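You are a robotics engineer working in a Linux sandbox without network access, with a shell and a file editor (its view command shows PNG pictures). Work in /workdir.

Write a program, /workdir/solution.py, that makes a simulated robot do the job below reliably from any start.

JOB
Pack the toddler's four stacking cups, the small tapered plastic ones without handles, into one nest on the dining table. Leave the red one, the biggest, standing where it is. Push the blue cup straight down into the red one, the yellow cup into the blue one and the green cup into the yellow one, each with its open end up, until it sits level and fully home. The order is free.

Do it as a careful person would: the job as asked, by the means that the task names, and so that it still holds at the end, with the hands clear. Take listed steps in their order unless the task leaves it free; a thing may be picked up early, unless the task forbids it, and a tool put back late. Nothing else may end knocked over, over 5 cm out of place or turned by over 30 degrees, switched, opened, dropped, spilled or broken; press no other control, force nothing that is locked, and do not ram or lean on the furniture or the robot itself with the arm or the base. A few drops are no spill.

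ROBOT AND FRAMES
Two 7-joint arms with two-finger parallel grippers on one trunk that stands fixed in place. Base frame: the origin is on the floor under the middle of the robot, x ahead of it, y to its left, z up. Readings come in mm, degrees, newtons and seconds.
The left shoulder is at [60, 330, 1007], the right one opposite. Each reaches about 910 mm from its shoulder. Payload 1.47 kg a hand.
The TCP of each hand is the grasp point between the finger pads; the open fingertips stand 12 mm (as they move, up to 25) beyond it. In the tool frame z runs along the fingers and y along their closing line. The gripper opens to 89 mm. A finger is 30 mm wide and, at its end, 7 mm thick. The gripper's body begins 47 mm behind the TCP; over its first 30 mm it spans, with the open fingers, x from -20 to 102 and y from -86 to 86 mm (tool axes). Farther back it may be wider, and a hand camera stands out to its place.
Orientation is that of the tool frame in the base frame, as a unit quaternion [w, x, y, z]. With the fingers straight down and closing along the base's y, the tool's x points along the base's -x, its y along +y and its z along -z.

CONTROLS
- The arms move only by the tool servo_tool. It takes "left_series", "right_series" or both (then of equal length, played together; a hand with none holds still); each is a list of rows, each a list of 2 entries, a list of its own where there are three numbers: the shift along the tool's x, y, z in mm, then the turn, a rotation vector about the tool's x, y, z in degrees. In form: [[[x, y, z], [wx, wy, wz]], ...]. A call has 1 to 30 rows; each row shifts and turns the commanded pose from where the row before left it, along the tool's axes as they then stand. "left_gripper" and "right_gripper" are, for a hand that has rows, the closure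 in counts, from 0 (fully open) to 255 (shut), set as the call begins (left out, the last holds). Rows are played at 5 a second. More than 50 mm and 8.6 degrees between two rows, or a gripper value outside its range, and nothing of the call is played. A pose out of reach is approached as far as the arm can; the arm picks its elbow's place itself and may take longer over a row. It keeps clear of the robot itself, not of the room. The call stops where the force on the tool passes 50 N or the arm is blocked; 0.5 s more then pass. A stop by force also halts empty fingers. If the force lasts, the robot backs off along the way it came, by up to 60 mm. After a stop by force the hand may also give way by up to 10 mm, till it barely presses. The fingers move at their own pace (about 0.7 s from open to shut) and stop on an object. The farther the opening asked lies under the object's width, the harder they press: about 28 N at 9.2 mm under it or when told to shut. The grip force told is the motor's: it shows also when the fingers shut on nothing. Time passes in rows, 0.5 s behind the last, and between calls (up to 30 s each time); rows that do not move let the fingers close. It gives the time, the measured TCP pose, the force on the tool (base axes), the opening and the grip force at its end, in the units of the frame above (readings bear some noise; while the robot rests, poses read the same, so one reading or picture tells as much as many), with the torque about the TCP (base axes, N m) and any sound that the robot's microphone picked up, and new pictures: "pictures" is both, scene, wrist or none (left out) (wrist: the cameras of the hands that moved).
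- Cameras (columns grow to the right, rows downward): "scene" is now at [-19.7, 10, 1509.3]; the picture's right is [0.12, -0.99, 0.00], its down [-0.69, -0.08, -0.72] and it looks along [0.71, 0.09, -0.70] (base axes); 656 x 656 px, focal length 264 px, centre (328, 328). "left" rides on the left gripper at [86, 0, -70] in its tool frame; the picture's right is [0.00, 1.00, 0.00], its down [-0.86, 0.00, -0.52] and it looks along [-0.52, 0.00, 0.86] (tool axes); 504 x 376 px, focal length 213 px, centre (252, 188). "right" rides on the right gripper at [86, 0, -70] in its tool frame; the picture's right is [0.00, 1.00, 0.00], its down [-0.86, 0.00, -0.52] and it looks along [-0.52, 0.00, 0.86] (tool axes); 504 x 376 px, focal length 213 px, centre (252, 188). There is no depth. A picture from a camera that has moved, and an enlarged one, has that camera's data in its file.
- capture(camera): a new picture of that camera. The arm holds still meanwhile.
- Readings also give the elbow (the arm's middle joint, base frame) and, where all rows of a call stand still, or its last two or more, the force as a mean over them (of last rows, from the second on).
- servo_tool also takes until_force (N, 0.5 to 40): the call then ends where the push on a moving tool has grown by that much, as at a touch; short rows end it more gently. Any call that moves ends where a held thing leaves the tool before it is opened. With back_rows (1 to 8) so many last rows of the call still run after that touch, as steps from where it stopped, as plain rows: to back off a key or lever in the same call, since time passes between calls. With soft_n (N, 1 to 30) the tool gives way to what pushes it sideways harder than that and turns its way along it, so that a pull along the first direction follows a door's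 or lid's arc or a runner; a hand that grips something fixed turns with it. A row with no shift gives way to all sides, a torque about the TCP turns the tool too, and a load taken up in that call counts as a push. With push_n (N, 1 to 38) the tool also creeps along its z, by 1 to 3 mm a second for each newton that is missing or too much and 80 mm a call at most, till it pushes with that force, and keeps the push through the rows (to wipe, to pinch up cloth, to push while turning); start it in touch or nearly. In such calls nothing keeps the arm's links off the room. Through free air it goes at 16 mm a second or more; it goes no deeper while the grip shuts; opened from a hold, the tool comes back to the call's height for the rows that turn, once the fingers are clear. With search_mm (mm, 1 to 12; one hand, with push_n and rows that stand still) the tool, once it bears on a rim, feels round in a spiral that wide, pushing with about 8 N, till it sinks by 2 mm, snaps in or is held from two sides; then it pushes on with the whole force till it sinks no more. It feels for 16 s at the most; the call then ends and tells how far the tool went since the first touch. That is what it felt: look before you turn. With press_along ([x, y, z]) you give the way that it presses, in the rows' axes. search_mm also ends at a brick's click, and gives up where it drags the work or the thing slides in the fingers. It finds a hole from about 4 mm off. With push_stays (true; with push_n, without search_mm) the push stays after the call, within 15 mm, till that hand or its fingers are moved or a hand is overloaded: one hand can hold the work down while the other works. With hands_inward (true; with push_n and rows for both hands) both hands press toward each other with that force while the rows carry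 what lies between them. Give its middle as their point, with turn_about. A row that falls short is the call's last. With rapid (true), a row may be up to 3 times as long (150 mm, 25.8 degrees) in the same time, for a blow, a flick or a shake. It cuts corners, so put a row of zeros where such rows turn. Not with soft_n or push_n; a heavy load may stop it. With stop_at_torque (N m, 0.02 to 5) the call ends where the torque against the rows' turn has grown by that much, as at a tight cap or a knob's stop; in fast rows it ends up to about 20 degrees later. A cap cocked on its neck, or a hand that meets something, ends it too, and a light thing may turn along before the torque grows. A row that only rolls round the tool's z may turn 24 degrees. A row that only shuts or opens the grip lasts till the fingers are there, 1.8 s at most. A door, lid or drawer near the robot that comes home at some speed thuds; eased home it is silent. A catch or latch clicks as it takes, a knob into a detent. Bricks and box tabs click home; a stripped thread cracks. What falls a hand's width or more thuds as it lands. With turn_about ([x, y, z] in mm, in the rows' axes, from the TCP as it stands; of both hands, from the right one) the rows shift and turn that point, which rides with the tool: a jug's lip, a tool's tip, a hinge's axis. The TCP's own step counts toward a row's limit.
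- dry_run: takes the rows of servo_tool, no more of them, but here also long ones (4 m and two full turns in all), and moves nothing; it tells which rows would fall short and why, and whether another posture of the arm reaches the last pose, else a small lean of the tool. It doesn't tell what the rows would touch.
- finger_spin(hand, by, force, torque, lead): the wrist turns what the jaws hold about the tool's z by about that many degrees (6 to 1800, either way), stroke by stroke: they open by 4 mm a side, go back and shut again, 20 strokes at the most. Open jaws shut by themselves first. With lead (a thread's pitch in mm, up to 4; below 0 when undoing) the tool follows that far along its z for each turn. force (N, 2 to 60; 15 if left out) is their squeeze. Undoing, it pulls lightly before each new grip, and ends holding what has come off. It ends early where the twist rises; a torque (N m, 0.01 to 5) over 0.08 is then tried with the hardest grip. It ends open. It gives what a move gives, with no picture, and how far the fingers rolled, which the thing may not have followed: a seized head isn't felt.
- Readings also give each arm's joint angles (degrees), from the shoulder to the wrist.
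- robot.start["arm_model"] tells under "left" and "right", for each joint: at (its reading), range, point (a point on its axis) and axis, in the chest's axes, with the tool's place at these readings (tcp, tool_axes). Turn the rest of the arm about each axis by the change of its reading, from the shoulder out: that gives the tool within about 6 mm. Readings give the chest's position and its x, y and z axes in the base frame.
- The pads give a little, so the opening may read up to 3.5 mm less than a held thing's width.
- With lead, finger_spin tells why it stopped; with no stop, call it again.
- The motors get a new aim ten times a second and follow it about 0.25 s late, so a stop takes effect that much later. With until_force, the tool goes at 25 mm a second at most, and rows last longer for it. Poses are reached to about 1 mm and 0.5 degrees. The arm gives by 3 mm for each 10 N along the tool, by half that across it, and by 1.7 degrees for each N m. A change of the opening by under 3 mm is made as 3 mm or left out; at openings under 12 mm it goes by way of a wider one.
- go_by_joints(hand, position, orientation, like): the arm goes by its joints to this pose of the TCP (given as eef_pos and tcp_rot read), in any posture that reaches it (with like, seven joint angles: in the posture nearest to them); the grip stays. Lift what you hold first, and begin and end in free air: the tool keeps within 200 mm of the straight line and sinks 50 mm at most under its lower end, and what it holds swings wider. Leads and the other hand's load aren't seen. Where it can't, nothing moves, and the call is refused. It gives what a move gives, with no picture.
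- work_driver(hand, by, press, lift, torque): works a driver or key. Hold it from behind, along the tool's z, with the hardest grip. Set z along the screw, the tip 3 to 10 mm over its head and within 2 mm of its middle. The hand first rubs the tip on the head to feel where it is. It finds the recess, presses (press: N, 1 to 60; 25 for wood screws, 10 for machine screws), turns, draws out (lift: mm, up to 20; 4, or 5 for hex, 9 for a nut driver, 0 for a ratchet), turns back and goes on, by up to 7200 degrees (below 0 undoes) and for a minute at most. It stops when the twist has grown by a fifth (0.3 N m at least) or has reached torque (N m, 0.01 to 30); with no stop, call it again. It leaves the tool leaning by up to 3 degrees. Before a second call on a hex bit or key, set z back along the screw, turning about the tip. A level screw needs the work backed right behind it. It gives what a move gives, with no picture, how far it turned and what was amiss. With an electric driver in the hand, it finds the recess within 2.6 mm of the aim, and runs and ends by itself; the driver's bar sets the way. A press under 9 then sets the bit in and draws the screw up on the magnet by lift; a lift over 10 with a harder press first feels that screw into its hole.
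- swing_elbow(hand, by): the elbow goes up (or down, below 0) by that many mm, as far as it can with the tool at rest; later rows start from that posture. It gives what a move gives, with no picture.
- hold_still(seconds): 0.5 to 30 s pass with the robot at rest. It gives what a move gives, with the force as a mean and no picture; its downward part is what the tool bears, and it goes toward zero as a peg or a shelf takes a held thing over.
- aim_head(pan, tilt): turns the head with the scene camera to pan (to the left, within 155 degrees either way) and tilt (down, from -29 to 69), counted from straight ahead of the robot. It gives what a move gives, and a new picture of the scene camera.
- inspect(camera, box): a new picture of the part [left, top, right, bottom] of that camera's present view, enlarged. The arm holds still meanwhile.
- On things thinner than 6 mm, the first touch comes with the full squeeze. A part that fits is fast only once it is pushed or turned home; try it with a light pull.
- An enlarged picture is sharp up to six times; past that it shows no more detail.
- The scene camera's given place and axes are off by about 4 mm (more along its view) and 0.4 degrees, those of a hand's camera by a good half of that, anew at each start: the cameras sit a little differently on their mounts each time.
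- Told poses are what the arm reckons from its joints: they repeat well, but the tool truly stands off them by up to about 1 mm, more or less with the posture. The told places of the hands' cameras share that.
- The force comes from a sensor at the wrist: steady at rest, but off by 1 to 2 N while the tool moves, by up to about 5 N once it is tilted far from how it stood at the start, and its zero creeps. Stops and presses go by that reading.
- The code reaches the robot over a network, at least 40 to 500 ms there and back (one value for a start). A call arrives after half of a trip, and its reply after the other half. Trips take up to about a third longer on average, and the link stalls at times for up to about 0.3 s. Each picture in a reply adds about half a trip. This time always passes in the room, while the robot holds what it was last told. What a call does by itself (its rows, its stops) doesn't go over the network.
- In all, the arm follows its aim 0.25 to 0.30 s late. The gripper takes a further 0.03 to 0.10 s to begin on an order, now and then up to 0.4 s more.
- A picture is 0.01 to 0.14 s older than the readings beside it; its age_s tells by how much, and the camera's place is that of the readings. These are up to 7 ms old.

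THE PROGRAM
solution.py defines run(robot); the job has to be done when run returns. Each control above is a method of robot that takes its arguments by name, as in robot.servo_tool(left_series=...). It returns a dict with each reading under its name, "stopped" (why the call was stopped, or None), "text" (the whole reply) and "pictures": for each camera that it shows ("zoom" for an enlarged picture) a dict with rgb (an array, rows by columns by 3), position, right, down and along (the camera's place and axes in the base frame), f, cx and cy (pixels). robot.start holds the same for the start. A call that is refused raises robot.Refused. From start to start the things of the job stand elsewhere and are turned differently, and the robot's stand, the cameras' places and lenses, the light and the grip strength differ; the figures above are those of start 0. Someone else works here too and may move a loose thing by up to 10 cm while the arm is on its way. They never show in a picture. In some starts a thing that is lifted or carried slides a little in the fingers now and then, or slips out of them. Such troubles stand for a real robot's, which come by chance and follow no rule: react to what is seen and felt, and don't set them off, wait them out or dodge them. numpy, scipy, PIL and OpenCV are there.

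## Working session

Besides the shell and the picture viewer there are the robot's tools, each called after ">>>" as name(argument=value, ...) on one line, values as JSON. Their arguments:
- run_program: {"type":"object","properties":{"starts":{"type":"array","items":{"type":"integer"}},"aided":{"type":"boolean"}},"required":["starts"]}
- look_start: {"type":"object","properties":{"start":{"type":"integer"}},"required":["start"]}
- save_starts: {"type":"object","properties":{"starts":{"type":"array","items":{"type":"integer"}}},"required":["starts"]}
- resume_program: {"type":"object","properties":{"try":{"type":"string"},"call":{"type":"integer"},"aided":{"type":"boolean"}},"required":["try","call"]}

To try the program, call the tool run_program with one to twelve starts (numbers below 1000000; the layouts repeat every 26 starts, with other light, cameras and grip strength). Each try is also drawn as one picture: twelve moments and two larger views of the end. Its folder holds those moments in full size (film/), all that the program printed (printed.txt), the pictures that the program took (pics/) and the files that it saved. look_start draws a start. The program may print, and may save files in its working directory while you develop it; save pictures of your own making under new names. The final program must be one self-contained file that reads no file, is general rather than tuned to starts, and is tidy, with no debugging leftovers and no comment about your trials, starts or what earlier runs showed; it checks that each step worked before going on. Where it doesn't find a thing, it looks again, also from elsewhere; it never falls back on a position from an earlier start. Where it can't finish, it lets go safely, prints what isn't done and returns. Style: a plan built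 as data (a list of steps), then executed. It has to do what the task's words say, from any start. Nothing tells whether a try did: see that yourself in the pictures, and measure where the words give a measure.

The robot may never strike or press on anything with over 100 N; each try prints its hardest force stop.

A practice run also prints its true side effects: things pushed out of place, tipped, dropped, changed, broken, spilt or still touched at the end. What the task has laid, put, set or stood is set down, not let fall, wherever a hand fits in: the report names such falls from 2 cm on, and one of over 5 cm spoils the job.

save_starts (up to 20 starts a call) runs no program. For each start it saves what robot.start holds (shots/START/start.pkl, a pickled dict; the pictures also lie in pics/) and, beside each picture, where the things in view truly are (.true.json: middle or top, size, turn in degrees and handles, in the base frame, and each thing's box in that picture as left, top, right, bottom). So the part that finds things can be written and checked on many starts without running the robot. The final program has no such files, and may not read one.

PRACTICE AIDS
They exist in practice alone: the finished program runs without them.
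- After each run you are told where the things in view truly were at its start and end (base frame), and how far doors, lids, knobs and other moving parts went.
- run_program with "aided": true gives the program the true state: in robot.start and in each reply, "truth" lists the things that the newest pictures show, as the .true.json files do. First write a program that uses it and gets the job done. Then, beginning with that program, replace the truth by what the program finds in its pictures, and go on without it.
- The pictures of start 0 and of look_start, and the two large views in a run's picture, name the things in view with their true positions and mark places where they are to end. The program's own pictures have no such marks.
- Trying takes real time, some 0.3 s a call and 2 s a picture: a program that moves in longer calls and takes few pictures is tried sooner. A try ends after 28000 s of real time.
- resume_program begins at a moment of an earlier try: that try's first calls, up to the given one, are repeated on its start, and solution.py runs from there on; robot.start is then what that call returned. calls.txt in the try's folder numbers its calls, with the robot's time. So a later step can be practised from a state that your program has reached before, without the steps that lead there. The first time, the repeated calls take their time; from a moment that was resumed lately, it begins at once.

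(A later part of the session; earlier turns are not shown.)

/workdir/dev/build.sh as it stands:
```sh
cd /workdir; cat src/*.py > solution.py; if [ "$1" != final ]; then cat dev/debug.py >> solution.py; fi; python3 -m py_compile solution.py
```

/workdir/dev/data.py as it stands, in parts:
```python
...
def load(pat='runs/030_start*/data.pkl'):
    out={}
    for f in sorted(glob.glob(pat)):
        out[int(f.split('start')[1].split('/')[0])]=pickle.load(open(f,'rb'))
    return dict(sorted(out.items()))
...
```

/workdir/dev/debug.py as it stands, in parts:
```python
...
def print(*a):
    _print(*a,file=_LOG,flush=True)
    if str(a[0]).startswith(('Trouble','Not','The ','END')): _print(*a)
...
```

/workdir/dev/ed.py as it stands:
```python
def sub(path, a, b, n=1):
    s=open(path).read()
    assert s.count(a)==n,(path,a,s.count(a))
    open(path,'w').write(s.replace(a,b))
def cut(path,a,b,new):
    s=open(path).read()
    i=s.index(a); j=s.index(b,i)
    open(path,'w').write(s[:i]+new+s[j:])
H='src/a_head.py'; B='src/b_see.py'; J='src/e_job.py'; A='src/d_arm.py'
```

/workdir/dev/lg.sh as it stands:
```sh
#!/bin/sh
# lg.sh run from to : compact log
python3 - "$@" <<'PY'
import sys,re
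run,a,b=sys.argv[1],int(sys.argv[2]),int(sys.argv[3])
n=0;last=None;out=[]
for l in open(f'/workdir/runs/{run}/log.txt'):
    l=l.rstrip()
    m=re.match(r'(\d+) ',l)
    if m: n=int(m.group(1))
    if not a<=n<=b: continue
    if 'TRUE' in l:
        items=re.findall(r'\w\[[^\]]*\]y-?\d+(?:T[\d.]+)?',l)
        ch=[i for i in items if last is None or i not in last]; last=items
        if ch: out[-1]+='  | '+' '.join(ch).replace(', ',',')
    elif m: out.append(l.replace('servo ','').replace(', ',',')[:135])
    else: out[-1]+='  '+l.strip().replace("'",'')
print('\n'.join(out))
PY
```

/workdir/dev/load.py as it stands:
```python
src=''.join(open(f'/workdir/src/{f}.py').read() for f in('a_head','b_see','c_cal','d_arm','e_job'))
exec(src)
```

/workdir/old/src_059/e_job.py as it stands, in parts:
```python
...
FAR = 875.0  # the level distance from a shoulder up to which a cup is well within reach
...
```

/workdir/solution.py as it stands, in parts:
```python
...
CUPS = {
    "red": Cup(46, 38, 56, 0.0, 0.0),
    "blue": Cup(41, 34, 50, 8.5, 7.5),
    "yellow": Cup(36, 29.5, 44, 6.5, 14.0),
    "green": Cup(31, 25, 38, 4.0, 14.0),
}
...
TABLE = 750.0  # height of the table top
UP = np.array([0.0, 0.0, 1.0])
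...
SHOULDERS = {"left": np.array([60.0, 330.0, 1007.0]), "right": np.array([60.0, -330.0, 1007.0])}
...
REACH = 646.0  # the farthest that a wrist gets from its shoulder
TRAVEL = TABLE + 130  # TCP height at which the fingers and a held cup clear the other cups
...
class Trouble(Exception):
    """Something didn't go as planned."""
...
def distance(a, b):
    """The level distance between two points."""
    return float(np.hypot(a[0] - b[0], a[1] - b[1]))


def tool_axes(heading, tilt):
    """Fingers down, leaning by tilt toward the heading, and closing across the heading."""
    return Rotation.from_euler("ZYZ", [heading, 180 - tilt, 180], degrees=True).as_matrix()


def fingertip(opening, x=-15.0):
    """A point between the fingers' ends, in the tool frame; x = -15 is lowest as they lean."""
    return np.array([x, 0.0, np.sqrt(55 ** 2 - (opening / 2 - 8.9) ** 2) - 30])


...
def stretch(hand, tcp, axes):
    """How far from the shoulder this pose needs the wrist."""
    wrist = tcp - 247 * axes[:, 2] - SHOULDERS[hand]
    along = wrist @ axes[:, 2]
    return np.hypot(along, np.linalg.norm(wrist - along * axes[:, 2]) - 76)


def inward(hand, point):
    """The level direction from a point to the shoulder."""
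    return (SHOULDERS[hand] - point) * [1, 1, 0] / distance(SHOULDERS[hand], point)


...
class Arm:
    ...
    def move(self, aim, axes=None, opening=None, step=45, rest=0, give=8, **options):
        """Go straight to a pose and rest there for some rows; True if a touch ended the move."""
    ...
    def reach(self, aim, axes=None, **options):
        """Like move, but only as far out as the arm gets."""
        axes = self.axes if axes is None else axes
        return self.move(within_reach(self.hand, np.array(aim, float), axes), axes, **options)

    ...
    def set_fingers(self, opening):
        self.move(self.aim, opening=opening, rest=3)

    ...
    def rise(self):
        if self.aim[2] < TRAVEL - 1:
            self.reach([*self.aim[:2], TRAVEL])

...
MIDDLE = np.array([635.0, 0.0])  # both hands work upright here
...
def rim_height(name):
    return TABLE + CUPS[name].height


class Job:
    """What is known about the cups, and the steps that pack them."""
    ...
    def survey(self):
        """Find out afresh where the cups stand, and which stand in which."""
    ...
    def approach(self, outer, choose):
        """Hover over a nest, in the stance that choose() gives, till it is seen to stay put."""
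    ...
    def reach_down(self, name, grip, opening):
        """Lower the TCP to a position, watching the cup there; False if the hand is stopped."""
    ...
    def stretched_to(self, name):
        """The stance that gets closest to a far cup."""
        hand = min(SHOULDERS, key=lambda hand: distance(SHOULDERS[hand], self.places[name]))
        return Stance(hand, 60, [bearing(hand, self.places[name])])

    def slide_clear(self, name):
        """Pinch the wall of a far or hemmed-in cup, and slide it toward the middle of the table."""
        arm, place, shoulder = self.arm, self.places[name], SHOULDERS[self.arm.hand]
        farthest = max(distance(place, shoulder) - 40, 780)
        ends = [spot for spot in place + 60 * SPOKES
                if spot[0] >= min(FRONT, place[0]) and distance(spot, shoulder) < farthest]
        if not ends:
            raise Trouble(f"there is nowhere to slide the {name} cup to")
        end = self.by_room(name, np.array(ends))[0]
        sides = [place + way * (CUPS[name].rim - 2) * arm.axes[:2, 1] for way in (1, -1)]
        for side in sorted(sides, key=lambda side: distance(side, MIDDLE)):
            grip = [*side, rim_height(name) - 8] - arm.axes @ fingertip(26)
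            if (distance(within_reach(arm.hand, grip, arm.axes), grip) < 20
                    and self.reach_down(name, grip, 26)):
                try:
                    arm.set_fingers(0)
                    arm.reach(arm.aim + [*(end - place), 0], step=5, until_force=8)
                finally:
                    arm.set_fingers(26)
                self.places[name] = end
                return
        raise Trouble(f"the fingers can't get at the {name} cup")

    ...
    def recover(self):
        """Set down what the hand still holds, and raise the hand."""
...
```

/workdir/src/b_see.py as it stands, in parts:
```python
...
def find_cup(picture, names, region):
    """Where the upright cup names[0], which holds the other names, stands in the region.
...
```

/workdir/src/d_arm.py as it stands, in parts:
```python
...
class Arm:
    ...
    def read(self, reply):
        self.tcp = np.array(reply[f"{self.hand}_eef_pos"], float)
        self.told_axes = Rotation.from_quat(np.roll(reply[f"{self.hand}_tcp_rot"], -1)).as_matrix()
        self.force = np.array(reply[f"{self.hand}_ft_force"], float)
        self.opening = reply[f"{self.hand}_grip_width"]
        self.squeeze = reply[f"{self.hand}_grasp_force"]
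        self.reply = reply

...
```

>>> run_program(starts=[208,209,210,211,212,213,214,215,216,217,218,219])

```text
start 208: the program ran to its end; ended at 275 s after 161 calls; force stops 0; side effects: none; picture: runs/089_start208/film.png
truly, at the start (base frame, mm): stacking cup middle [603.0, -15.0, 775.0], turned -28.0 degrees; stacking cup middle [784.0, -85.0, 778.0], turned -2.0 degrees; stacking cup middle [886.0, 173.0, 772.0], turned 150.0 degrees; stacking cup middle [734.0, 30.0, 769.0], turned -2.0 degrees
truly, at the end (base frame, mm): stacking cup middle [783.0, -87.0, 783.0], turned -57.0 degrees; stacking cup middle [783.0, -87.0, 778.0], turned -2.0 degrees; stacking cup middle [783.0, -87.0, 786.0], turned 88.0 degrees; stacking cup middle [783.0, -87.0, 788.0], turned -37.0 degrees
truly, parts that move: lunch box lid turns from 0 (shut) to 130 (open) degrees: -0 at the start, -0 to -0 on the way, -0 at the end
Trouble: the right arm didn't arrive: stopped in row 1 (right hand): the held thing left the tool; the commanded pose is now the measured one.
The four cups are nested and pressed home.

start 209: the program ran to its end; ended at 197 s after 114 calls; force stops 0; side effects: none; picture: runs/089_start209/film.png
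truly, at the start (base frame, mm): stacking cup middle [703.0, -46.0, 775.0], turned 7.0 degrees; stacking cup middle [783.0, 71.0, 778.0], turned -10.0 degrees; stacking cup middle [635.0, 255.0, 772.0], turned -102.0 degrees; stacking cup middle [601.0, -36.0, 769.0], turned 112.0 degrees
truly, at the end (base frame, mm): stacking cup middle [783.0, 73.0, 783.0], turned 1.0 degrees; stacking cup middle [783.0, 73.0, 778.0], turned -9.0 degrees; stacking cup middle [783.0, 73.0, 786.0], turned -144.0 degrees; stacking cup middle [783.0, 73.0, 787.0], turned 116.0 degrees
truly, parts that move: lunch box lid turns from 0 (shut) to 130 (open) degrees: -0 at the start, -0 to -0 on the way, -0 at the end
The four cups are nested and pressed home.

start 210: the program ran to its end; ended at 267 s after 145 calls; force stops 0; side effects: none; picture: runs/089_start210/film.png
truly, at the start (base frame, mm): stacking cup middle [652.0, -106.0, 775.0], turned 171.0 degrees; stacking cup middle [820.0, -30.0, 778.0], turned -87.0 degrees; stacking cup middle [874.0, 214.0, 772.0], turned 144.0 degrees; stacking cup middle [620.0, 100.0, 769.0], turned 158.0 degrees
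truly, at the end (base frame, mm): stacking cup middle [821.0, -29.0, 783.0], turned 173.0 degrees; stacking cup middle [821.0, -29.0, 778.0], turned -87.0 degrees; stacking cup middle [821.0, -29.0, 786.0], turned 118.0 degrees; stacking cup middle [821.0, -29.0, 787.0], turned 153.0 degrees
truly, parts that move: lunch box lid turns from 0 (shut) to 130 (open) degrees: -0 at the start, -0 to -0 on the way, -0 at the end
Trouble: the right arm didn't arrive: stopped in row 6 (right hand): the held thing left the tool; the commanded pose is now the measured one.
The four cups are nested and pressed home.

start 211: the program ran to its end; ended at 652 s after 322 calls; force stops 0; side effects: none; picture: runs/089_start211/film.png
truly, at the start (base frame, mm): stacking cup middle [894.0, 67.0, 775.0], turned 37.0 degrees; stacking cup middle [613.0, 217.0, 778.0], turned -14.0 degrees; stacking cup middle [924.0, 193.0, 772.0], turned -75.0 degrees; stacking cup middle [755.0, 167.0, 769.0], turned 157.0 degrees
truly, at the end (base frame, mm): stacking cup middle [949.0, 14.0, 775.0], turned 42.0 degrees; stacking cup middle [613.0, 217.0, 778.0], turned -14.0 degrees; stacking cup middle [924.0, 193.0, 772.0], turned -75.0 degrees; stacking cup middle [755.0, 167.0, 769.0], turned 157.0 degrees; salt shaker middle [1050.0, 100.0, 794.0], turned -90.0 degrees; mug middle [912.0, -154.0, 798.0], turned -50.0 degrees; pepper mill middle [1150.0, 70.0, 840.0], turned -90.0 degrees; empty seltzer can middle [1050.0, -200.0, 811.0], turned -90.0 degrees; lunch box lid middle [1080.0, 298.0, 804.0], turned to -0.0 degrees (shut 0.0, open 130.0); lunch box middle [1080.0, 300.0, 775.0], turned 0.0 degrees; baby bib middle [1205.0, -122.0, 751.0], its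 own corners [[1056.0, -59.0, 751.0], [1114.0, -249.0, 751.0], [1341.0, -179.0, 751.0], [1283.0, 10.0, 751.0]], 100% lying open
truly, parts that move: lunch box lid turns from 0 (shut) to 130 (open) degrees: -0 at the start, -0 to -0 on the way, -0 at the end
Trouble: the left arm didn't arrive: stopped in row 5 (left hand): the held thing left the tool; the commanded pose is now the measured one.
Trouble: the blue cup has shifted.
Trouble: the fingers can't get at the blue cup.
Trouble: the fingers can't get at the blue cup.
Trouble: the fingers can't get at the blue cup.
Trouble: the fingers can't get at the blue cup.
Trouble: the fingers can't get at the blue cup.
Trouble: the fingers can't get at the blue cup.
Trouble: the fingers can't get at the blue cup.
Trouble: the fingers can't get at the blue cup.
Trouble: the fingers can't get at the blue cup.
Trouble: the fingers can't get at the blue cup.
Trouble: the fingers can't get at the blue cup.
Trouble: the fingers can't get at the blue cup.
Trouble: the fingers can't get at the blue cup.
Trouble: the fingers can't get at the blue cup.
Trouble: the fingers can't get at the blue cup.
Trouble: the fingers can't get at the blue cup.
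Trouble: the fingers can't get at the blue cup.
Trouble: the fingers can't get at the blue cup.
Not done: the blue cup isn't pressed home, the yellow cup isn't pressed home, the green cup isn't pressed home.

start 212: the program ran to its end; ended at 462 s after 205 calls; force stops 0; side effects: none; picture: runs/089_start212/film.png
truly, at the start (base frame, mm): stacking cup middle [597.0, 41.0, 775.0], turned 14.0 degrees; stacking cup middle [841.0, -2.0, 778.0], turned -111.0 degrees; stacking cup middle [648.0, 195.0, 772.0], turned 76.0 degrees; stacking cup middle [543.0, 187.0, 769.0], turned -78.0 degrees
truly, at the end (base frame, mm): stacking cup middle [842.0, -1.0, 783.0], turned 15.0 degrees; stacking cup middle [842.0, -1.0, 778.0], turned -110.0 degrees; stacking cup middle [842.0, -1.0, 786.0], turned 70.0 degrees; stacking cup middle [842.0, -1.0, 787.0], turned -100.0 degrees
truly, parts that move: lunch box lid turns from 0 (shut) to 130 (open) degrees: -0 at the start, -0 to -0 on the way, -0 at the end
Trouble: the left arm didn't arrive: stopped in row 5 (left hand): the held thing left the tool; the commanded pose is now the measured one.
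The four cups are nested and pressed home.

start 213: the program ran to its end; ended at 292 s after 151 calls; force stops 0; side effects: none; picture: runs/089_start213/film.png
truly, at the start (base frame, mm): stacking cup middle [640.0, -27.0, 775.0], turned -142.0 degrees; stacking cup middle [805.0, 95.0, 778.0], turned 140.0 degrees; stacking cup middle [590.0, 356.0, 772.0], turned -114.0 degrees; stacking cup middle [652.0, 202.0, 769.0], turned 103.0 degrees
truly, at the end (base frame, mm): stacking cup middle [807.0, 98.0, 783.0], turned -132.0 degrees; stacking cup middle [807.0, 98.0, 778.0], turned 128.0 degrees; stacking cup middle [807.0, 98.0, 786.0], turned -142.0 degrees; stacking cup middle [807.0, 98.0, 787.0], turned 93.0 degrees
truly, parts that move: lunch box lid turns from 0 (shut) to 130 (open) degrees: -0 at the start, -0 to -0 on the way, -0 at the end
Trouble: the yellow cup has shifted.
The four cups are nested and pressed home.

start 214: the program ran to its end; ended at 405 s after 217 calls; force stops 0; side effects: none; picture: runs/089_start214/film.png
truly, at the start (base frame, mm): stacking cup middle [586.0, -60.0, 775.0], turned 18.0 degrees; stacking cup middle [812.0, 10.0, 778.0], turned -79.0 degrees; stacking cup middle [730.0, 144.0, 772.0], turned 111.0 degrees; stacking cup middle [744.0, -121.0, 769.0], turned -137.0 degrees
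truly, at the end (base frame, mm): stacking cup middle [812.0, 8.0, 783.0], turned 0.0 degrees; stacking cup middle [812.0, 8.0, 778.0], turned -80.0 degrees; stacking cup middle [812.0, 8.0, 786.0], turned 80.0 degrees; stacking cup middle [812.0, 8.0, 787.0], turned -155.0 degrees
truly, parts that move: lunch box lid turns from 0 (shut) to 130 (open) degrees: -0 at the start, -0 to -0 on the way, -0 at the end
Trouble: the right arm didn't arrive: stopped in row 1 (right hand): the held thing left the tool; the commanded pose is now the measured one.
Trouble: the right arm didn't arrive: stopped in row 7 (right hand): the held thing left the tool; the commanded pose is now the measured one.
The four cups are nested and pressed home.

start 215: the program ran to its end; ended at 361 s after 171 calls; force stops 0; side effects: none; picture: runs/089_start215/film.png
truly, at the start (base frame, mm): stacking cup middle [829.0, 70.0, 775.0], turned -118.0 degrees; stacking cup middle [839.0, -54.0, 778.0], turned -93.0 degrees; stacking cup middle [665.0, 114.0, 772.0], turned -30.0 degrees; stacking cup middle [530.0, 46.0, 769.0], turned -80.0 degrees
truly, at the end (base frame, mm): stacking cup middle [841.0, -58.0, 783.0], turned -122.0 degrees; stacking cup middle [841.0, -58.0, 778.0], turned -87.0 degrees; stacking cup middle [841.0, -58.0, 786.0], turned -42.0 degrees; stacking cup middle [841.0, -58.0, 788.0], turned -77.0 degrees
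truly, parts that move: lunch box lid turns from 0 (shut) to 130 (open) degrees: -0 at the start, -0 to -0 on the way, -0 at the end
The four cups are nested and pressed home.

start 216: the program ran to its end; ended at 243 s after 135 calls; force stops 0; side effects: none; picture: runs/089_start216/film.png
truly, at the start (base frame, mm): stacking cup middle [756.0, -91.0, 775.0], turned -28.0 degrees; stacking cup middle [738.0, 174.0, 778.0], turned 164.0 degrees; stacking cup middle [883.0, 225.0, 772.0], turned -132.0 degrees; stacking cup middle [584.0, -131.0, 769.0], turned -78.0 degrees
truly, at the end (base frame, mm): stacking cup middle [738.0, 172.0, 783.0], turned -5.0 degrees; stacking cup middle [738.0, 172.0, 778.0], turned 165.0 degrees; stacking cup middle [738.0, 172.0, 786.0], turned -130.0 degrees; stacking cup middle [738.0, 172.0, 788.0], turned -50.0 degrees
truly, parts that move: lunch box lid turns from 0 (shut) to 130 (open) degrees: -0 at the start, -0 to -0 on the way, -0 at the end
The four cups are nested and pressed home.

start 217: the program ran to its end; ended at 245 s after 132 calls; force stops 0; side effects: none; picture: runs/089_start217/film.png
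truly, at the start (base frame, mm): stacking cup middle [762.0, -39.0, 775.0], turned -19.0 degrees; stacking cup middle [616.0, 155.0, 778.0], turned -82.0 degrees; stacking cup middle [762.0, 226.0, 772.0], turned -127.0 degrees; stacking cup middle [552.0, -22.0, 769.0], turned -94.0 degrees
truly, at the end (base frame, mm): stacking cup middle [616.0, 153.0, 783.0], turned -2.0 degrees; stacking cup middle [616.0, 153.0, 778.0], turned -82.0 degrees; stacking cup middle [616.0, 153.0, 786.0], turned -127.0 degrees; stacking cup middle [616.0, 153.0, 788.0], turned -92.0 degrees
truly, parts that move: lunch box lid turns from 0 (shut) to 130 (open) degrees: -0 at the start, -0 to -0 on the way, -0 at the end
Trouble: the blue cup isn't well in the fingers.
The four cups are nested and pressed home.

start 218: the program ran to its end; ended at 363 s after 193 calls; force stops 0; side effects: none; picture: runs/089_start218/film.png
truly, at the start (base frame, mm): stacking cup middle [859.0, -69.0, 775.0], turned 89.0 degrees; stacking cup middle [601.0, 9.0, 778.0], turned 41.0 degrees; stacking cup middle [880.0, 218.0, 772.0], turned 128.0 degrees; stacking cup middle [770.0, 201.0, 769.0], turned 8.0 degrees
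truly, at the end (base frame, mm): stacking cup middle [599.0, 10.0, 783.0], turned 71.0 degrees; stacking cup middle [599.0, 10.0, 778.0], turned 36.0 degrees; stacking cup middle [599.0, 10.0, 786.0], turned 81.0 degrees; stacking cup middle [599.0, 10.0, 788.0], turned -19.0 degrees
truly, parts that move: lunch box lid turns from 0 (shut) to 130 (open) degrees: -0 at the start, -0 to -0 on the way, -0 at the end
Trouble: the yellow cup has shifted.
Trouble: the left arm didn't arrive: stopped in row 8 (left hand): the held thing left the tool; the commanded pose is now the measured one.
The four cups are nested and pressed home.

start 219: the program ran to its end; ended at 249 s after 138 calls; force stops 0; side effects: none; picture: runs/089_start219/film.png
truly, at the start (base frame, mm): stacking cup middle [598.0, 137.0, 775.0], turned 10.0 degrees; stacking cup middle [855.0, 6.0, 778.0], turned 135.0 degrees; stacking cup middle [725.0, 132.0, 772.0], turned -49.0 degrees; stacking cup middle [829.0, 150.0, 769.0], turned 72.0 degrees
truly, at the end (base frame, mm): stacking cup middle [854.0, 0.0, 783.0], turned 13.0 degrees; stacking cup middle [854.0, 0.0, 778.0], turned 138.0 degrees; stacking cup middle [854.0, 0.0, 786.0], turned -42.0 degrees; stacking cup middle [854.0, 0.0, 788.0], turned 59.0 degrees
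truly, parts that move: lunch box lid turns from 0 (shut) to 130 (open) degrees: -0 at the start, -0 to -0 on the way, -0 at the end
Trouble: the green cup has shifted.
Trouble: the left arm didn't arrive: stopped in row 1 (left hand): the held thing left the tool; the commanded pose is now the measured one.
The four cups are nested and pressed home.
```

```bash
cd /workdir && R=runs/089_start211; ls $R/pics/*.png | head -40 | xargs -n1 basename | tr '\n' ' '; echo; sed -n 1,60p $R/calls.txt | awk '{printf "%s:%s(%.1f)%s ", $1,$2,$2-p,($4=="servo_tool"?"":$4); p=$2}'; python3 - <<'E'
import json,glob,numpy as np
from PIL import Image,ImageDraw
exec(open('src/a_head.py').read()+open('src/b_see.py').read())
R='runs/089_start211/pics/'
fs=[f for f in sorted(glob.glob(R+'*.png')) if 'scene' not in f and '000_' not in f][:15]
o=Image.new('RGB',(400*5,300*3))
for i,f in enumerate(fs):
    d=json.load(open(f[:-3]+'json')); d={k:np.array(v) if isinstance(v,list) else v for k,v in d.items()}
    im=Image.open(f).convert('RGB'); d['rgb']=np.array(im); c=np.array([880,40.])
    try: p,q=find_cup(d,['blue'],(c-140,c+140)); print(f[-14:],d['position'],None if p is None else p.round(1),round(q,2))
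    except Exception as e: print(f,e)
    im=im.resize((400,300)); ImageDraw.Draw(im).text((3,3),f[-14:],fill='yellow'); o.paste(im,((i%5)*400,(i//5)*300))
o.save('/tmp/m.png')
E
```

```text
000_left.png 000_right.png 000_scene.png 004_scene.png 005_zoom.png 006_left.png 008_left.png 010_left.png 012_left.png 015_left.png 022_scene.png 023_zoom.png 024_left.png 025_left.png 028_left.png 033_scene.png 034_zoom.png 035_left.png 037_left.png 041_scene.png 042_zoom.png 043_left.png 048_scene.png 049_zoom.png 050_left.png 051_left.png 053_left.png 054_left.png 055_left.png 057_left.png 058_left.png 059_left.png 061_left.png 065_scene.png 066_zoom.png 067_left.png 071_scene.png 072_zoom.png 073_left.png 074_left.png 
1:2.8(2.8)go_by_joints 2:5.7(2.9)go_by_joints 3:6.8(1.1)aim_head 4:6.9(0.1)inspect 5:11.9(5.0) 6:13.3(1.4) 7:14.5(1.2) 8:17.1(2.6) 9:18.8(1.7) 10:20.5(1.7) 11:21.4(0.9) 12:22.9(1.5) 13:24.5(1.6) 14:25.6(1.1) 15:27.8(2.2) 16:30.8(3.0)go_by_joints 17:31.8(1.0)aim_head 18:31.9(0.1)inspect 19:36.7(4.8) 20:38.1(1.4) 21:39.1(1.0) 22:41.8(2.7) 23:42.8(1.0) 24:45.5(2.7) 25:48.6(3.1)go_by_joints 26:49.7(1.1)aim_head 27:49.8(0.1)inspect 28:55.2(5.4) 29:56.5(1.3) 30:59.2(2.7) 31:62.0(2.8)go_by_joints 32:63.1(1.1)aim_head 33:63.2(0.1)inspect 34:68.4(5.2) 35:71.1(2.7) 36:74.2(3.1)go_by_joints 37:75.2(1.0)aim_head 38:75.3(0.1)inspect 39:79.2(3.9) 40:80.5(1.3) 41:82.4(1.9) 42:84.8(2.4) 43:86.5(1.7) 44:88.2(1.7) 45:91.3(3.1) 46:92.9(1.6) 47:94.7(1.8) 48:96.9(2.2) 49:98.6(1.7)go_by_joints 50:99.6(1.0)aim_head 51:99.7(0.1)inspect 52:104.8(5.1) 53:107.3(2.5) 54:110.1(2.8)go_by_joints 55:111.1(1.0)aim_head 56:111.2(0.1)inspect 57:115.0(3.8) 58:116.5(1.5) 59:118.3(1.8) 60:120.7(2.4) s/005_zoom.png [ -20.2    7.2 1508. ] [886.   70.1] 1.0
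s/006_left.png [872.4  73.9 990.2] [894.4  68.4] 1.0
s/008_left.png [879.   71.7 989.7] [894.4  68.2] 1.0
s/010_left.png [878.8  71.9 943.4] [894.4  68.1] 1.0
s/012_left.png [879.1  72.1 923.5] [894.6  68. ] 0.9
s/015_left.png [799.1  53.4 940.4] [857.8  50.1] 0.88
s/023_zoom.png [ -20.2    7.2 1508. ] [850.1  51.9] 1.0
s/024_left.png [873.3  43.9 987.3] [858.3  50. ] 1.0
s/025_left.png [876.5  42.7 988.2] [858.4  50. ] 1.0
s/028_left.png [878.4  42.1 941. ] [948.4  16.5] 1.0
s/034_zoom.png [ -20.2    7.2 1508. ] [940.6  17.8] 1.0
s/035_left.png [881.8  39.  988.1] [949.1  16.4] 1.0
s/037_left.png [882.9  39.3 988.7] [949.   16.2] 1.0
s/042_zoom.png [ -20.2    7.2 1508. ] [940.6  17.8] 1.0
s/043_left.png [883.   38.3 989.2] [949.   16.4] 0.98
```

View /tmp/m.png

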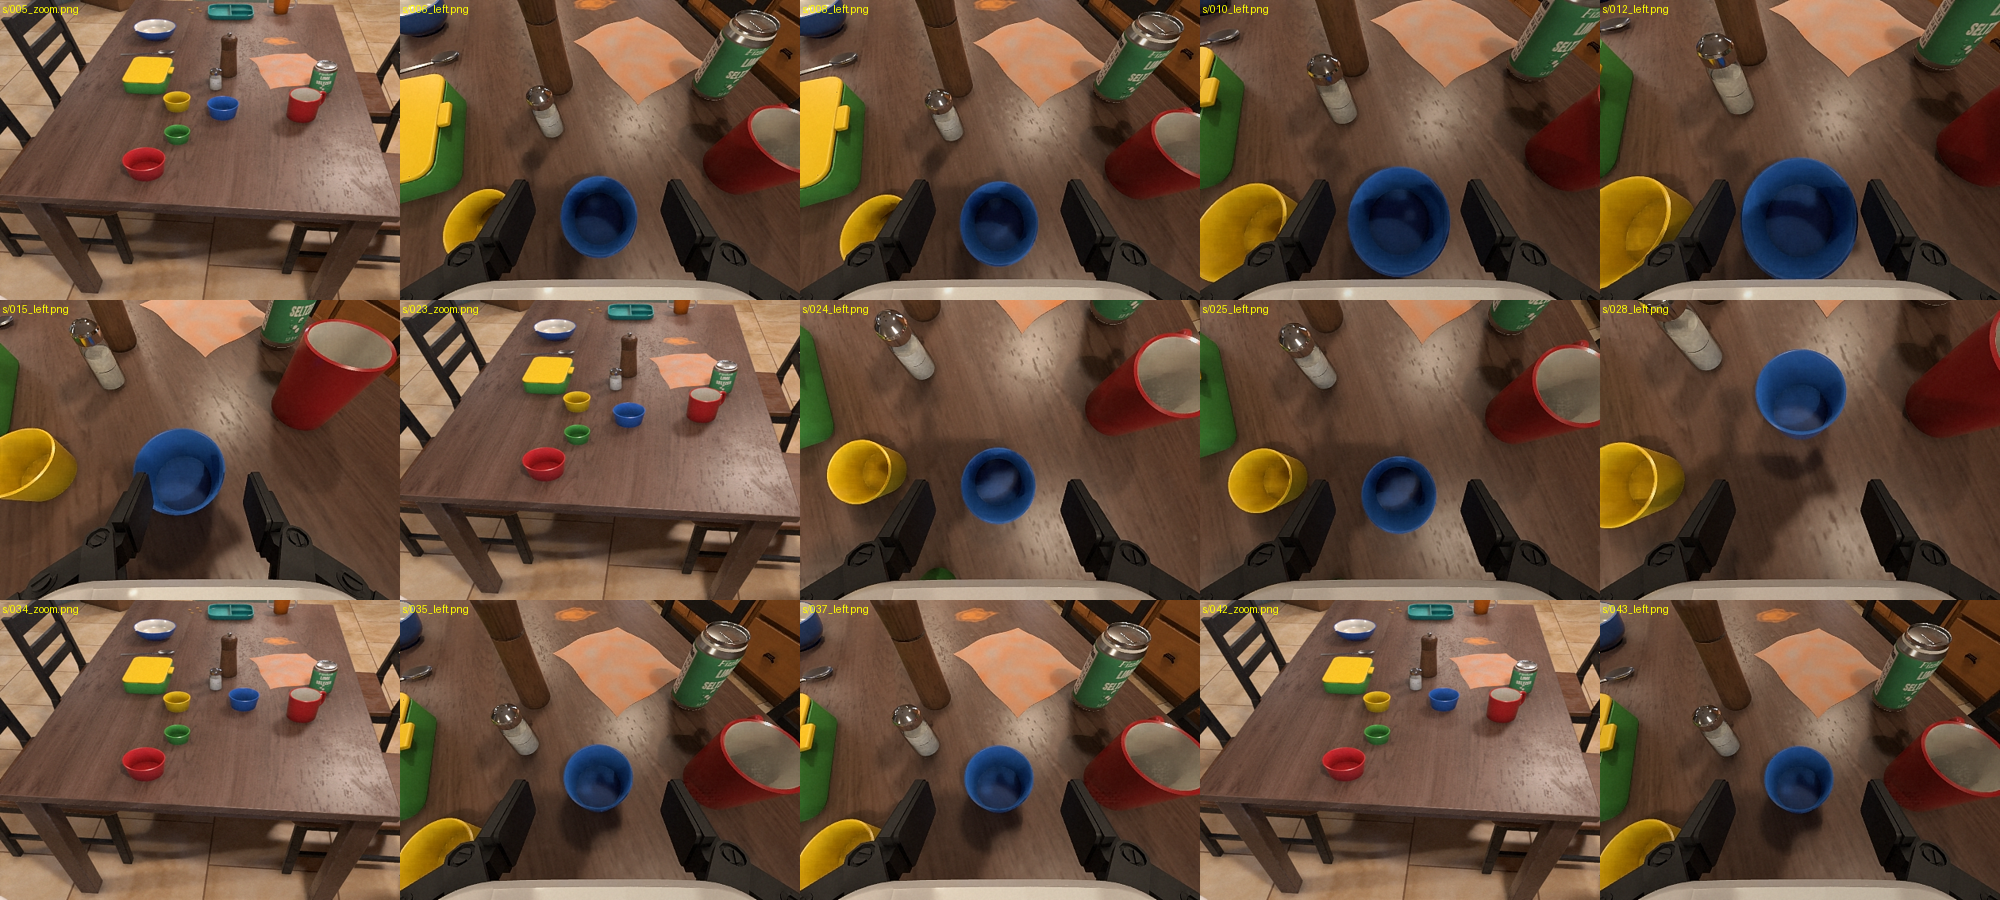

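```bash
cd /workdir && python3 - <<'E'
import glob,re,numpy as np
S=[np.array([60,330.]),np.array([60,-330.])]
rows=[]
for f in sorted(glob.glob('runs/0*/log.txt')):
    if f[5:8] in('065','066','067','068','069','070','071','072','073','074','075','076','077','078','079'): continue
    last={};held=False;call=''
    for l in open(f):
        m=re.match(r'(\d+) (\w+)',l)
        if m:
            call=l
            g=re.search(r' w([\d.]+) g([\d.]+)',l)
            if g and float(g.group(2))>8 and float(g.group(1))>1: last={}
        m=re.search(r"see \[([^\]]*)\] \[\s*([-\d.]+)\s+([-\d.]+)\s*\] ([\d.]+)",l)
        if m and float(m.group(4))>0.8:
            n=m.group(1).split(',')[0].strip("'"); p=np.array([float(m.group(2)),float(m.group(3))])
            if n in last and np.linalg.norm(p-last[n])>24:
                a=last[n]; d=lambda p:min(np.linalg.norm(p-s) for s in S)
                rows.append((f[5:-8],n,a.round(),(p-a).round(),round(np.linalg.norm(p-a)),round(d(a)),round(d(p))))
            last[n]=p
print(len(rows),'of',len(glob.glob('runs/0*/log.txt')))
for r in sorted(rows,key=lambda r:-r[5]): print(*r)
E
```

```text
26 of 160
048_start33 blue [889.  65.] [32. -2.] 32 870 901
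058_start52 yellow [885. 173.] [58. 26.] 64 840 893
059_start62 blue [859. -70.] [ 70. -33.] 77 840 898
088_start182 yellow [885. 173.] [-40. -55.] 68 840 813
043_start36 yellow [880. 218.] [24. 56.] 61 827 846
063_start114 yellow [878. 216.] [41. 92.] 101 826 859
059_start59 blue [829.  66.] [-16.  95.] 96 813 772
048_start33 blue [828.  69.] [60. -4.] 61 811 870
049_start33 blue [828.  69.] [66. -5.] 66 811 875
059_start63 green [828. 150.] [-51. -31.] 60 789 748
034_start0 red [782. -85.] [-8. 23.] 24 762 763
043_start32 yellow [789. 157.] [39.  8.] 40 749 786
088_start185 green [755. 167.] [-36. -40.] 53 714 690
063_start107 green [754. 167.] [42. 88.] 98 713 740
034_start1 blue [702. -47.] [ 42. -85.] 95 702 712
043_start32 yellow [730. 145.] [59. 12.] 60 695 749
058_start32 yellow [730. 145.] [-55. -21.] 59 695 648
087_start193 yellow [724. 131.] [ -6. -59.] 59 693 706
058_start33 yellow [664. 113.] [ 69. -66.] 95 642 731
034_start0 blue [603. -15.] [ 34. -76.] 83 627 625
043_start30 yellow [647. 195.] [65. 39.] 76 603 660
059_start56 yellow [648. 195.] [62. 13.] 64 603 661
059_start64 yellow [659. 254.] [67. 13.] 68 603 668
063_start113 green [551. -22.] [  3. -76.] 76 579 545
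088_start197 green [567.  58.] [-13. -60.] 61 576 593
063_start109 yellow [589. 356.] [95. 29.] 100 530 627
```

```bash
cd /workdir && python3 - <<'E'
import json,glob,numpy as np
S=[np.array([60,330.]),np.array([60,-330.])]
P={}
for f in glob.glob('shots/*/pics/*scene*.true.json'):
    s=int(f.split('/')[1])%26; d=json.load(open(f)); T=d if isinstance(d,list) else d.get('things',d)
    for t in T:
        if t['name']=='stacking cup': P[s,int(max(t['size']))]=np.array(t['centre'][:2])
print(len({k[0] for k in P}))
rng=np.random.default_rng(0)
for size in (82,72,62,92):
    C=np.array([p for k,p in P.items() if k[1]==size])
    d=lambda p:np.min([np.linalg.norm(p-s,axis=-1) for s in S],0)
    a=rng.uniform(0,6.283,(4000,1)); r=rng.uniform(55,100,(4000,1))
    D=d(C[None]+np.stack([r*np.cos(a),r*np.sin(a)],-1))
    print(size,np.sort(d(C))[::-1][:9].round(),{L:round(100*(D>L).mean(),1) for L in(890,900,908,918,925,935,945)})
E
grep -l slide_clear runs/*/log.txt | tr '\n' ' '; sed -n '/^def fit_outline/,/^def /p' src/b_see.py
```

```text
13
82 [874. 841. 812. 760. 736. 720. 703. 654. 633.] {890: np.float64(5.9), 900: np.float64(4.7), 908: np.float64(3.8), 918: np.float64(2.9), 925: np.float64(2.3), 935: np.float64(1.5), 945: np.float64(0.9)}
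72 [875. 841. 830. 828. 822. 710. 695. 694. 642.] {890: np.float64(9.7), 900: np.float64(7.1), 908: np.float64(5.3), 918: np.float64(3.5), 925: np.float64(2.5), 935: np.float64(1.6), 945: np.float64(1.0)}
62 [790. 748. 738. 722. 715. 714. 616. 606. 605.] {890: np.float64(0.0), 900: np.float64(0.0), 908: np.float64(0.0), 918: np.float64(0.0), 925: np.float64(0.0), 935: np.float64(0.0), 945: np.float64(0.0)}
92 [858. 847. 826. 823. 817. 817. 781. 768. 764.] {890: np.float64(6.6), 900: np.float64(4.3), 908: np.float64(2.8), 918: np.float64(1.4), 925: np.float64(0.7), 935: np.float64(0.3), 945: np.float64(0.1)}
runs/061_start62/log.txt runs/074_start149/log.txt def fit_outline(picture, name, shape, place):
    """The exact place of a shape of this colour, and the share of its outline that is seen."""
    strength, mask = colour_map(picture, name)
    scale = picture["f"] / np.linalg.norm([*place, shape[:, 2].max()] - picture["position"])
    swell = 0.0
    for reach in (5 * scale + 1, 3 * scale + 1, 3):
        pixels = outline(picture, shape, place[None])[0]
        pixels += SPOKES * edge_offsets(strength, pixels, SPOKES, reach)[0][:, None]
        inside = np.maximum(sample(mask, pixels - 1.5 * SPOKES), sample(mask, pixels - 3 * SPOKES))
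        good = (inside > 0.5) & (sample(mask, pixels + 3 * SPOKES) < 0.5)

        def misfit(guess):
            gap = ((outline(picture, shape, guess[None, :2])[0] - pixels) * SPOKES).sum(1)
            return np.append((gap + guess[2] * scale)[good], guess[2])

        if good.sum() < 10:
            return None, 0.0
        fit = least_squares(misfit, [*place, swell], loss="cauchy", f_scale=0.5, diff_step=1e-4)
        place, swell = fit.x[:2], fit.x[2]
    borne_out = np.abs(fit.fun[:-1]) < max(1.0, scale)
    return place, borne_out.sum() / len(SPOKES) * (abs(swell) < max(2.5, 1 / scale))


def find_cup(picture, names, region):
```

```bash
cd /workdir && python3 - <<'E'
import sys; sys.path.insert(0,'dev')
from ed import *
cut(J,'''        sides = [place + way * (CUPS[name].rim - 2)''','''        raise Trouble(f"the fingers can't get at the {name} cup")''','''        for grip in self.wall_grips(name):
            if self.reach_down(name, grip, 26):
                try:
                    arm.set_fingers(0)
                    arm.reach(arm.aim + [*(end - place), 0], step=5, until_force=8)
                finally:
                    arm.set_fingers(26)
                self.places[name] = end
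                return
''')
sub(J,'''    def slide_clear(self, name):
''','''    def wall_grips(self, name):
        """TCP positions for pinching a cup's wall: at each side, or as near to that as it gets."""
        arm, place, grips = self.arm, self.places[name], []
        across, back = arm.axes[:, 1], np.cross(UP, arm.axes[:, 1])
        middle = [*place, rim_height(name) - 5.5] - arm.axes @ fingertip(26)
        for way in (1, -1):
            arc = (middle + (CUPS[name].rim - 2) * (way * np.cos(a) * across + np.sin(a) * back)
                   for a in np.radians(range(0, 46, 5)))
            grips += [grip for grip in arc if stretch(arm.hand, grip, arm.axes) <= REACH - 3][:1]
        return sorted(grips, key=lambda grip: distance(grip, MIDDLE))

    def slide_clear(self, name):
''')
E
cat > dev/far.py <<'E'

# ======== FAR PUSH
_TARGET={(894,67):('blue',(915,922,927)),(886,173):('yellow',(912,918,922)),(859,-69):('blue',(910,919,925)),(880,218):('yellow',(905,915,920))}
def _T(robot):
    r=robot.capture(camera='left')
    return {{92:'red',82:'blue',72:'yellow',62:'green'}.get(int(round(max(t['size'])))):t for t in r['truth'] if t['name']=='stacking cup'}
def _run(robot):
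    job=Job(robot); job.survey()
    name,targets=next(v for k,v in _TARGET.items() if distance(job.places[v[0]],k)<20)
    for target in targets:
      try:
        job.approach(name,lambda: job.stretched_to(name)); arm=job.arm; place=job.places[name]
        out=-inward(arm.hand,np.array([*place,0.])); corner=arm.axes@fingertip(0,15)
        tip=np.array([*place,TABLE+33])-out*(CUPS[name].rim+12)
        arm.move([*(tip-corner)[:2],TRAVEL],opening=0,rest=3); arm.move(tip-corner,step=10)
        gap=target-distance(place,SHOULDERS[arm.hand])
        arm.reach(tip-corner+out*(gap+14),step=3,rest=2); arm.move(arm.aim-15*out); arm.rise()
        job.places[name]=place+gap*out[:2]
        job.approach(name,lambda: job.stretched_to(name))
        t=_T(robot)[name]; print('Not: pushed',name,'to',round(distance(t['centre'],SHOULDERS[arm.hand])),t['centre'],t['tilt'])
        job.slide_clear(name); arm.rise()
        t=_T(robot)[name]; print('Not:    slid to',round(distance(t['centre'],SHOULDERS[arm.hand])),t['centre'],t['tilt'])
      except Trouble as e:
        print('Trouble',e); job.recover(); job.survey()
E
sh dev/build.sh && cat dev/far.py >> solution.py; python3 - <<'E'
import sys; sys.path.insert(0,'/workdir/dev')
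exec(open('/workdir/dev/load.py').read())
a=tool_axes(-20,60); print(a[:,1], np.cross(UP,a[:,1]))
E
```

```text
[-3.42020143e-01 -9.39692621e-01  1.11022302e-16] [ 0.93969262 -0.34202014  0.        ]
```

>>> run_program(starts=[185,0,192,26], aided=true)

```text
start 185: the program ran to its end; ended at 99 s after 45 calls; force stops 0; side effects: none; picture: runs/090_start185/film.png
truly, at the start (base frame, mm): stacking cup middle [894.0, 67.0, 775.0], turned 37.0 degrees; stacking cup middle [613.0, 217.0, 778.0], turned -14.0 degrees; stacking cup middle [924.0, 193.0, 772.0], turned -75.0 degrees; stacking cup middle [755.0, 167.0, 769.0], turned 157.0 degrees
truly, at the end (base frame, mm): stacking cup middle [929.0, -17.0, 775.0], turned 42.0 degrees; stacking cup middle [652.0, 215.0, 778.0], turned -20.0 degrees; stacking cup middle [924.0, 193.0, 772.0], turned -75.0 degrees; stacking cup middle [755.0, 167.0, 769.0], turned 157.0 degrees
truly, parts that move: lunch box lid turns from 0 (shut) to 130 (open) degrees: -0 at the start, -0 to -0 on the way, -0 at the end
Trouble the blue cup isn't where it was
Not: pushed blue to 920 [909.0, -24.0, 775.0] 0
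Trouble the fingers can't get at the blue cup
Not: pushed blue to 924 [929.0, -17.0, 775.0] 0
Trouble the fingers can't get at the blue cup
END

start 0: the program ran to its end; ended at 101 s after 42 calls; force stops 0; side effects: none; picture: runs/090_start0/film.png
truly, at the start (base frame, mm): stacking cup middle [603.0, -15.0, 775.0], turned -28.0 degrees; stacking cup middle [784.0, -85.0, 778.0], turned -2.0 degrees; stacking cup middle [886.0, 173.0, 772.0], turned 150.0 degrees; stacking cup middle [734.0, 30.0, 769.0], turned -2.0 degrees
truly, at the end (base frame, mm): stacking cup middle [603.0, -15.0, 775.0], turned -28.0 degrees; stacking cup middle [784.0, -85.0, 778.0], turned -2.0 degrees; stacking cup middle [964.0, 158.0, 772.0], turned 147.0 degrees; stacking cup middle [734.0, 30.0, 769.0], turned -2.0 degrees
truly, parts that move: lunch box lid turns from 0 (shut) to 130 (open) degrees: -0 at the start, -0 to -0 on the way, -0 at the end
Not: pushed yellow to 911 [955.0, 160.0, 772.0] 0
Trouble the fingers can't get at the yellow cup
Not: pushed yellow to 915 [959.0, 159.0, 772.0] 0
Trouble the fingers can't get at the yellow cup
Not: pushed yellow to 920 [964.0, 158.0, 772.0] 0
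Trouble the fingers can't get at the yellow cup
END

start 192: the program ran to its end; ended at 93 s after 43 calls; force stops 0; side effects: none; picture: runs/090_start192/film.png
truly, at the start (base frame, mm): stacking cup middle [859.0, -69.0, 775.0], turned 89.0 degrees; stacking cup middle [601.0, 9.0, 778.0], turned 41.0 degrees; stacking cup middle [880.0, 218.0, 772.0], turned 128.0 degrees; stacking cup middle [770.0, 201.0, 769.0], turned 8.0 degrees
truly, at the end (base frame, mm): stacking cup middle [936.0, -45.0, 775.0], turned 86.0 degrees; stacking cup middle [601.0, 9.0, 778.0], turned 41.0 degrees; stacking cup middle [880.0, 218.0, 772.0], turned 128.0 degrees; stacking cup middle [770.0, 201.0, 769.0], turned 8.0 degrees
truly, parts that move: lunch box lid turns from 0 (shut) to 130 (open) degrees: -0 at the start, -0 to -0 on the way, -0 at the end
Not: pushed blue to 908 [923.0, -49.0, 775.0] 0
Trouble the fingers can't get at the blue cup
Not: pushed blue to 916 [931.0, -46.0, 775.0] 0
Trouble the fingers can't get at the blue cup
Not: pushed blue to 921 [936.0, -45.0, 775.0] 0
Trouble the fingers can't get at the blue cup
END

start 26: the program ran to its end; ended at 91 s after 44 calls; force stops 0; side effects: none; picture: runs/090_start26/film.png
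truly, at the start (base frame, mm): stacking cup middle [603.0, -15.0, 775.0], turned -27.0 degrees; stacking cup middle [784.0, -85.0, 778.0], turned -2.0 degrees; stacking cup middle [886.0, 173.0, 772.0], turned 150.0 degrees; stacking cup middle [734.0, 30.0, 769.0], turned -2.0 degrees
truly, at the end (base frame, mm): stacking cup middle [603.0, -15.0, 775.0], turned -27.0 degrees; stacking cup middle [784.0, -85.0, 778.0], turned -2.0 degrees; stacking cup middle [964.0, 158.0, 772.0], turned 147.0 degrees; stacking cup middle [734.0, 30.0, 769.0], turned -2.0 degrees
truly, parts that move: lunch box lid turns from 0 (shut) to 130 (open) degrees: -0 at the start, -0 to -0 on the way, -0 at the end
Not: pushed yellow to 911 [955.0, 160.0, 772.0] 0
Trouble the fingers can't get at the yellow cup
Not: pushed yellow to 916 [960.0, 159.0, 772.0] 0
Trouble the fingers can't get at the yellow cup
Not: pushed yellow to 920 [964.0, 158.0, 772.0] 0
Trouble the fingers can't get at the yellow cup
END
```

```bash
cd /workdir && sed -i 's/across, back = arm.axes\[:, 1\], np.cross(UP, arm.axes\[:, 1\])/across, back = arm.axes[:, 1], np.cross(arm.axes[:, 1], UP)/' src/e_job.py && grep -n "across, back" src/e_job.py; sh dev/lg.sh 090_start185 1 30 | cut -c1-330
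```

```text
214:        across, back = arm.axes[:, 1], np.cross(arm.axes[:, 1], UP)
1 go_by survey.park.swing l t2.9 [329.9,449.9,1079.4] F[0.1,0.0,-0.1] w88.7 g0.1 J[-30.0,-52.1,-1.0,144.9,9.8,69.8,-32.7]  | b[894,67,775]y37 r[613,217,778]y-14 y[924,193,772]y-75 g[755,167,769]y157
2 go_by survey.park.swing r t5.8 [329.7,-450.0,1079.2] F[-0.3,0.1,0.1] w88.7 g0.0 J[-29.9,-51.9,-1.2,144.8,9.8,70.0,-32.4]
3 aim_h survey.<genexpr>.views
4 inspe survey.<genexpr>.views  see [red] [621.5 219.5] 1.0  see [blue] [906.3  71. ] 1.0  see [yellow] [935.  197.5] 1.0  see [green] [764.7 170.2] 1.0
5 approach.reach l t12.2 [905.7,71.0,879.2] F[0.1,0.2,-0.8] w88.7 g0.0  see [yellow] [923.9 193.5] 0.29  see [blue] [893.6  67.9] 0.77
6 approach.reach l t13.6 [894.0,67.5,879.6] F[0.3,0.2,-0.5] w88.7 g0.0  see [yellow] [923.7 193.3] 0.4  see [blue] [893.6  67.7] 1.0
7  l t15.4 [815.4,92.6,879.7] F[-0.1,0.2,-0.9] w0.0 g22.6
8  l t18.1 [815.6,91.8,782.3] F[0.0,-0.1,-0.6] w0.0 g23.4  | b[828,18,775]y37
9 reach l t22.9 [868.5,76.1,782.4] F[0.1,0.3,-0.8] w0.0 g22.6 ['the left wrist leant on something,up to 7 N']  | b[845,5,775]y31 r[655,204,779]y-12T2
10  l t23.7 [853.2,80.4,780.6] F[0.0,0.1,-0.5] w0.0 g22.6 ['the left wrist leant on something,up to 7 N']  | r[644,212,785]y-13T13
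11 rise.reach l t25.7 [853.2,80.0,877.6] F[0.1,0.3,-0.4] w0.0 g23.0  | r[652,215,778]y-20
12 approach.reach l t27.9 [909.0,62.4,878.5] F[0.0,0.0,-0.9] w88.7 g0.1  see [yellow] [923.9 193. ] 0.29  see [blue] [845.5   5.6] 0.27  Trouble the blue cup isnt where it was
13 survey.park l t30.6 [618.5,257.1,978.5] F[0.4,0.0,-0.4] w88.7 g0.0
14 go_by survey.park.swing l t33.4 [330.3,449.4,1080.6] F[0.2,0.1,-0.4] w88.7 g0.1 J[-30.0,-51.9,-0.9,144.6,9.9,70.0,-32.6]
15 aim_h survey.<genexpr>.views
16 inspe survey.<genexpr>.views  see [red] [661.3 217.4] 1.0  see [blue] None 0.0  see [blue, yellow] None 0.0  see [blue, yellow, green] None 0.0  see [blue] [857.4   7.9] 1.0  see [yellow] [934.9 197.6] 1.0  see [green] [764.7 170.3] 0.9
17 approach.reach l t39.7 [857.3,7.3,879.9] F[0.2,0.1,-0.4] w88.7 g0.2  see [blue] [845.1   5.4] 0.77
18 approach.reach l t41.1 [845.6,5.1,880.3] F[0.2,0.0,-0.7] w88.7 g0.0  see [blue] [845.    5.5] 1.0
19  l t42.9 [769.6,36.8,880.3] F[0.2,-0.1,-0.6] w0.0 g22.9
20  l t45.7 [769.7,36.1,782.1] F[0.0,-0.3,-0.7] w0.0 g22.5
21 reach l t52.1 [850.1,3.0,781.7] F[-0.1,-0.2,-0.7] w0.0 g23.0  | b[909,-24,775]y41
22  l t52.9 [836.4,9.0,782.0] F[0.1,-0.4,-0.6] w0.0 g23.1
23 rise.reach l t54.3 [836.2,8.9,880.0] F[0.2,-0.1,-0.5] w0.0 g23.2
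24 approach.use.park l t56.7 [583.4,229.1,979.4] F[0.0,-0.3,-1.0] w0.0 g22.9
25 go_by approach.use.park.swing l t59.5 [329.7,449.8,1079.9] F[0.0,-0.2,0.2] w0.0 g23.0 J[-29.9,-52.0,-1.1,144.8,9.9,69.9,-32.7]
26 approach.reach r t64.0 [897.4,-27.2,879.5] F[0.1,-0.2,0.0] w88.7 g0.0  see [blue] [909.2 -25.5] 1.0
27 approach.reach r t65.4 [899.1,-29.6,880.4] F[-0.1,-0.1,0.6] w88.7 g0.2  see [blue] [909.3 -25.8] 1.0
28 captu _T  Not: pushed blue to 920 [909.0, -24.0, 775.0] 0  Trouble the fingers cant get at the blue cup
29 survey.park r t68.2 [613.6,-239.0,979.1] F[-0.1,-0.1,-0.4] w88.7 g0.1
30 go_by survey.park.swing r t71.0 [329.3,-449.7,1080.4] F[0.0,-0.2,0.4] w88.7 g0.0 J[-30.1,-52.0,-1.0,144.7,9.9,70.2,-32.8]
```

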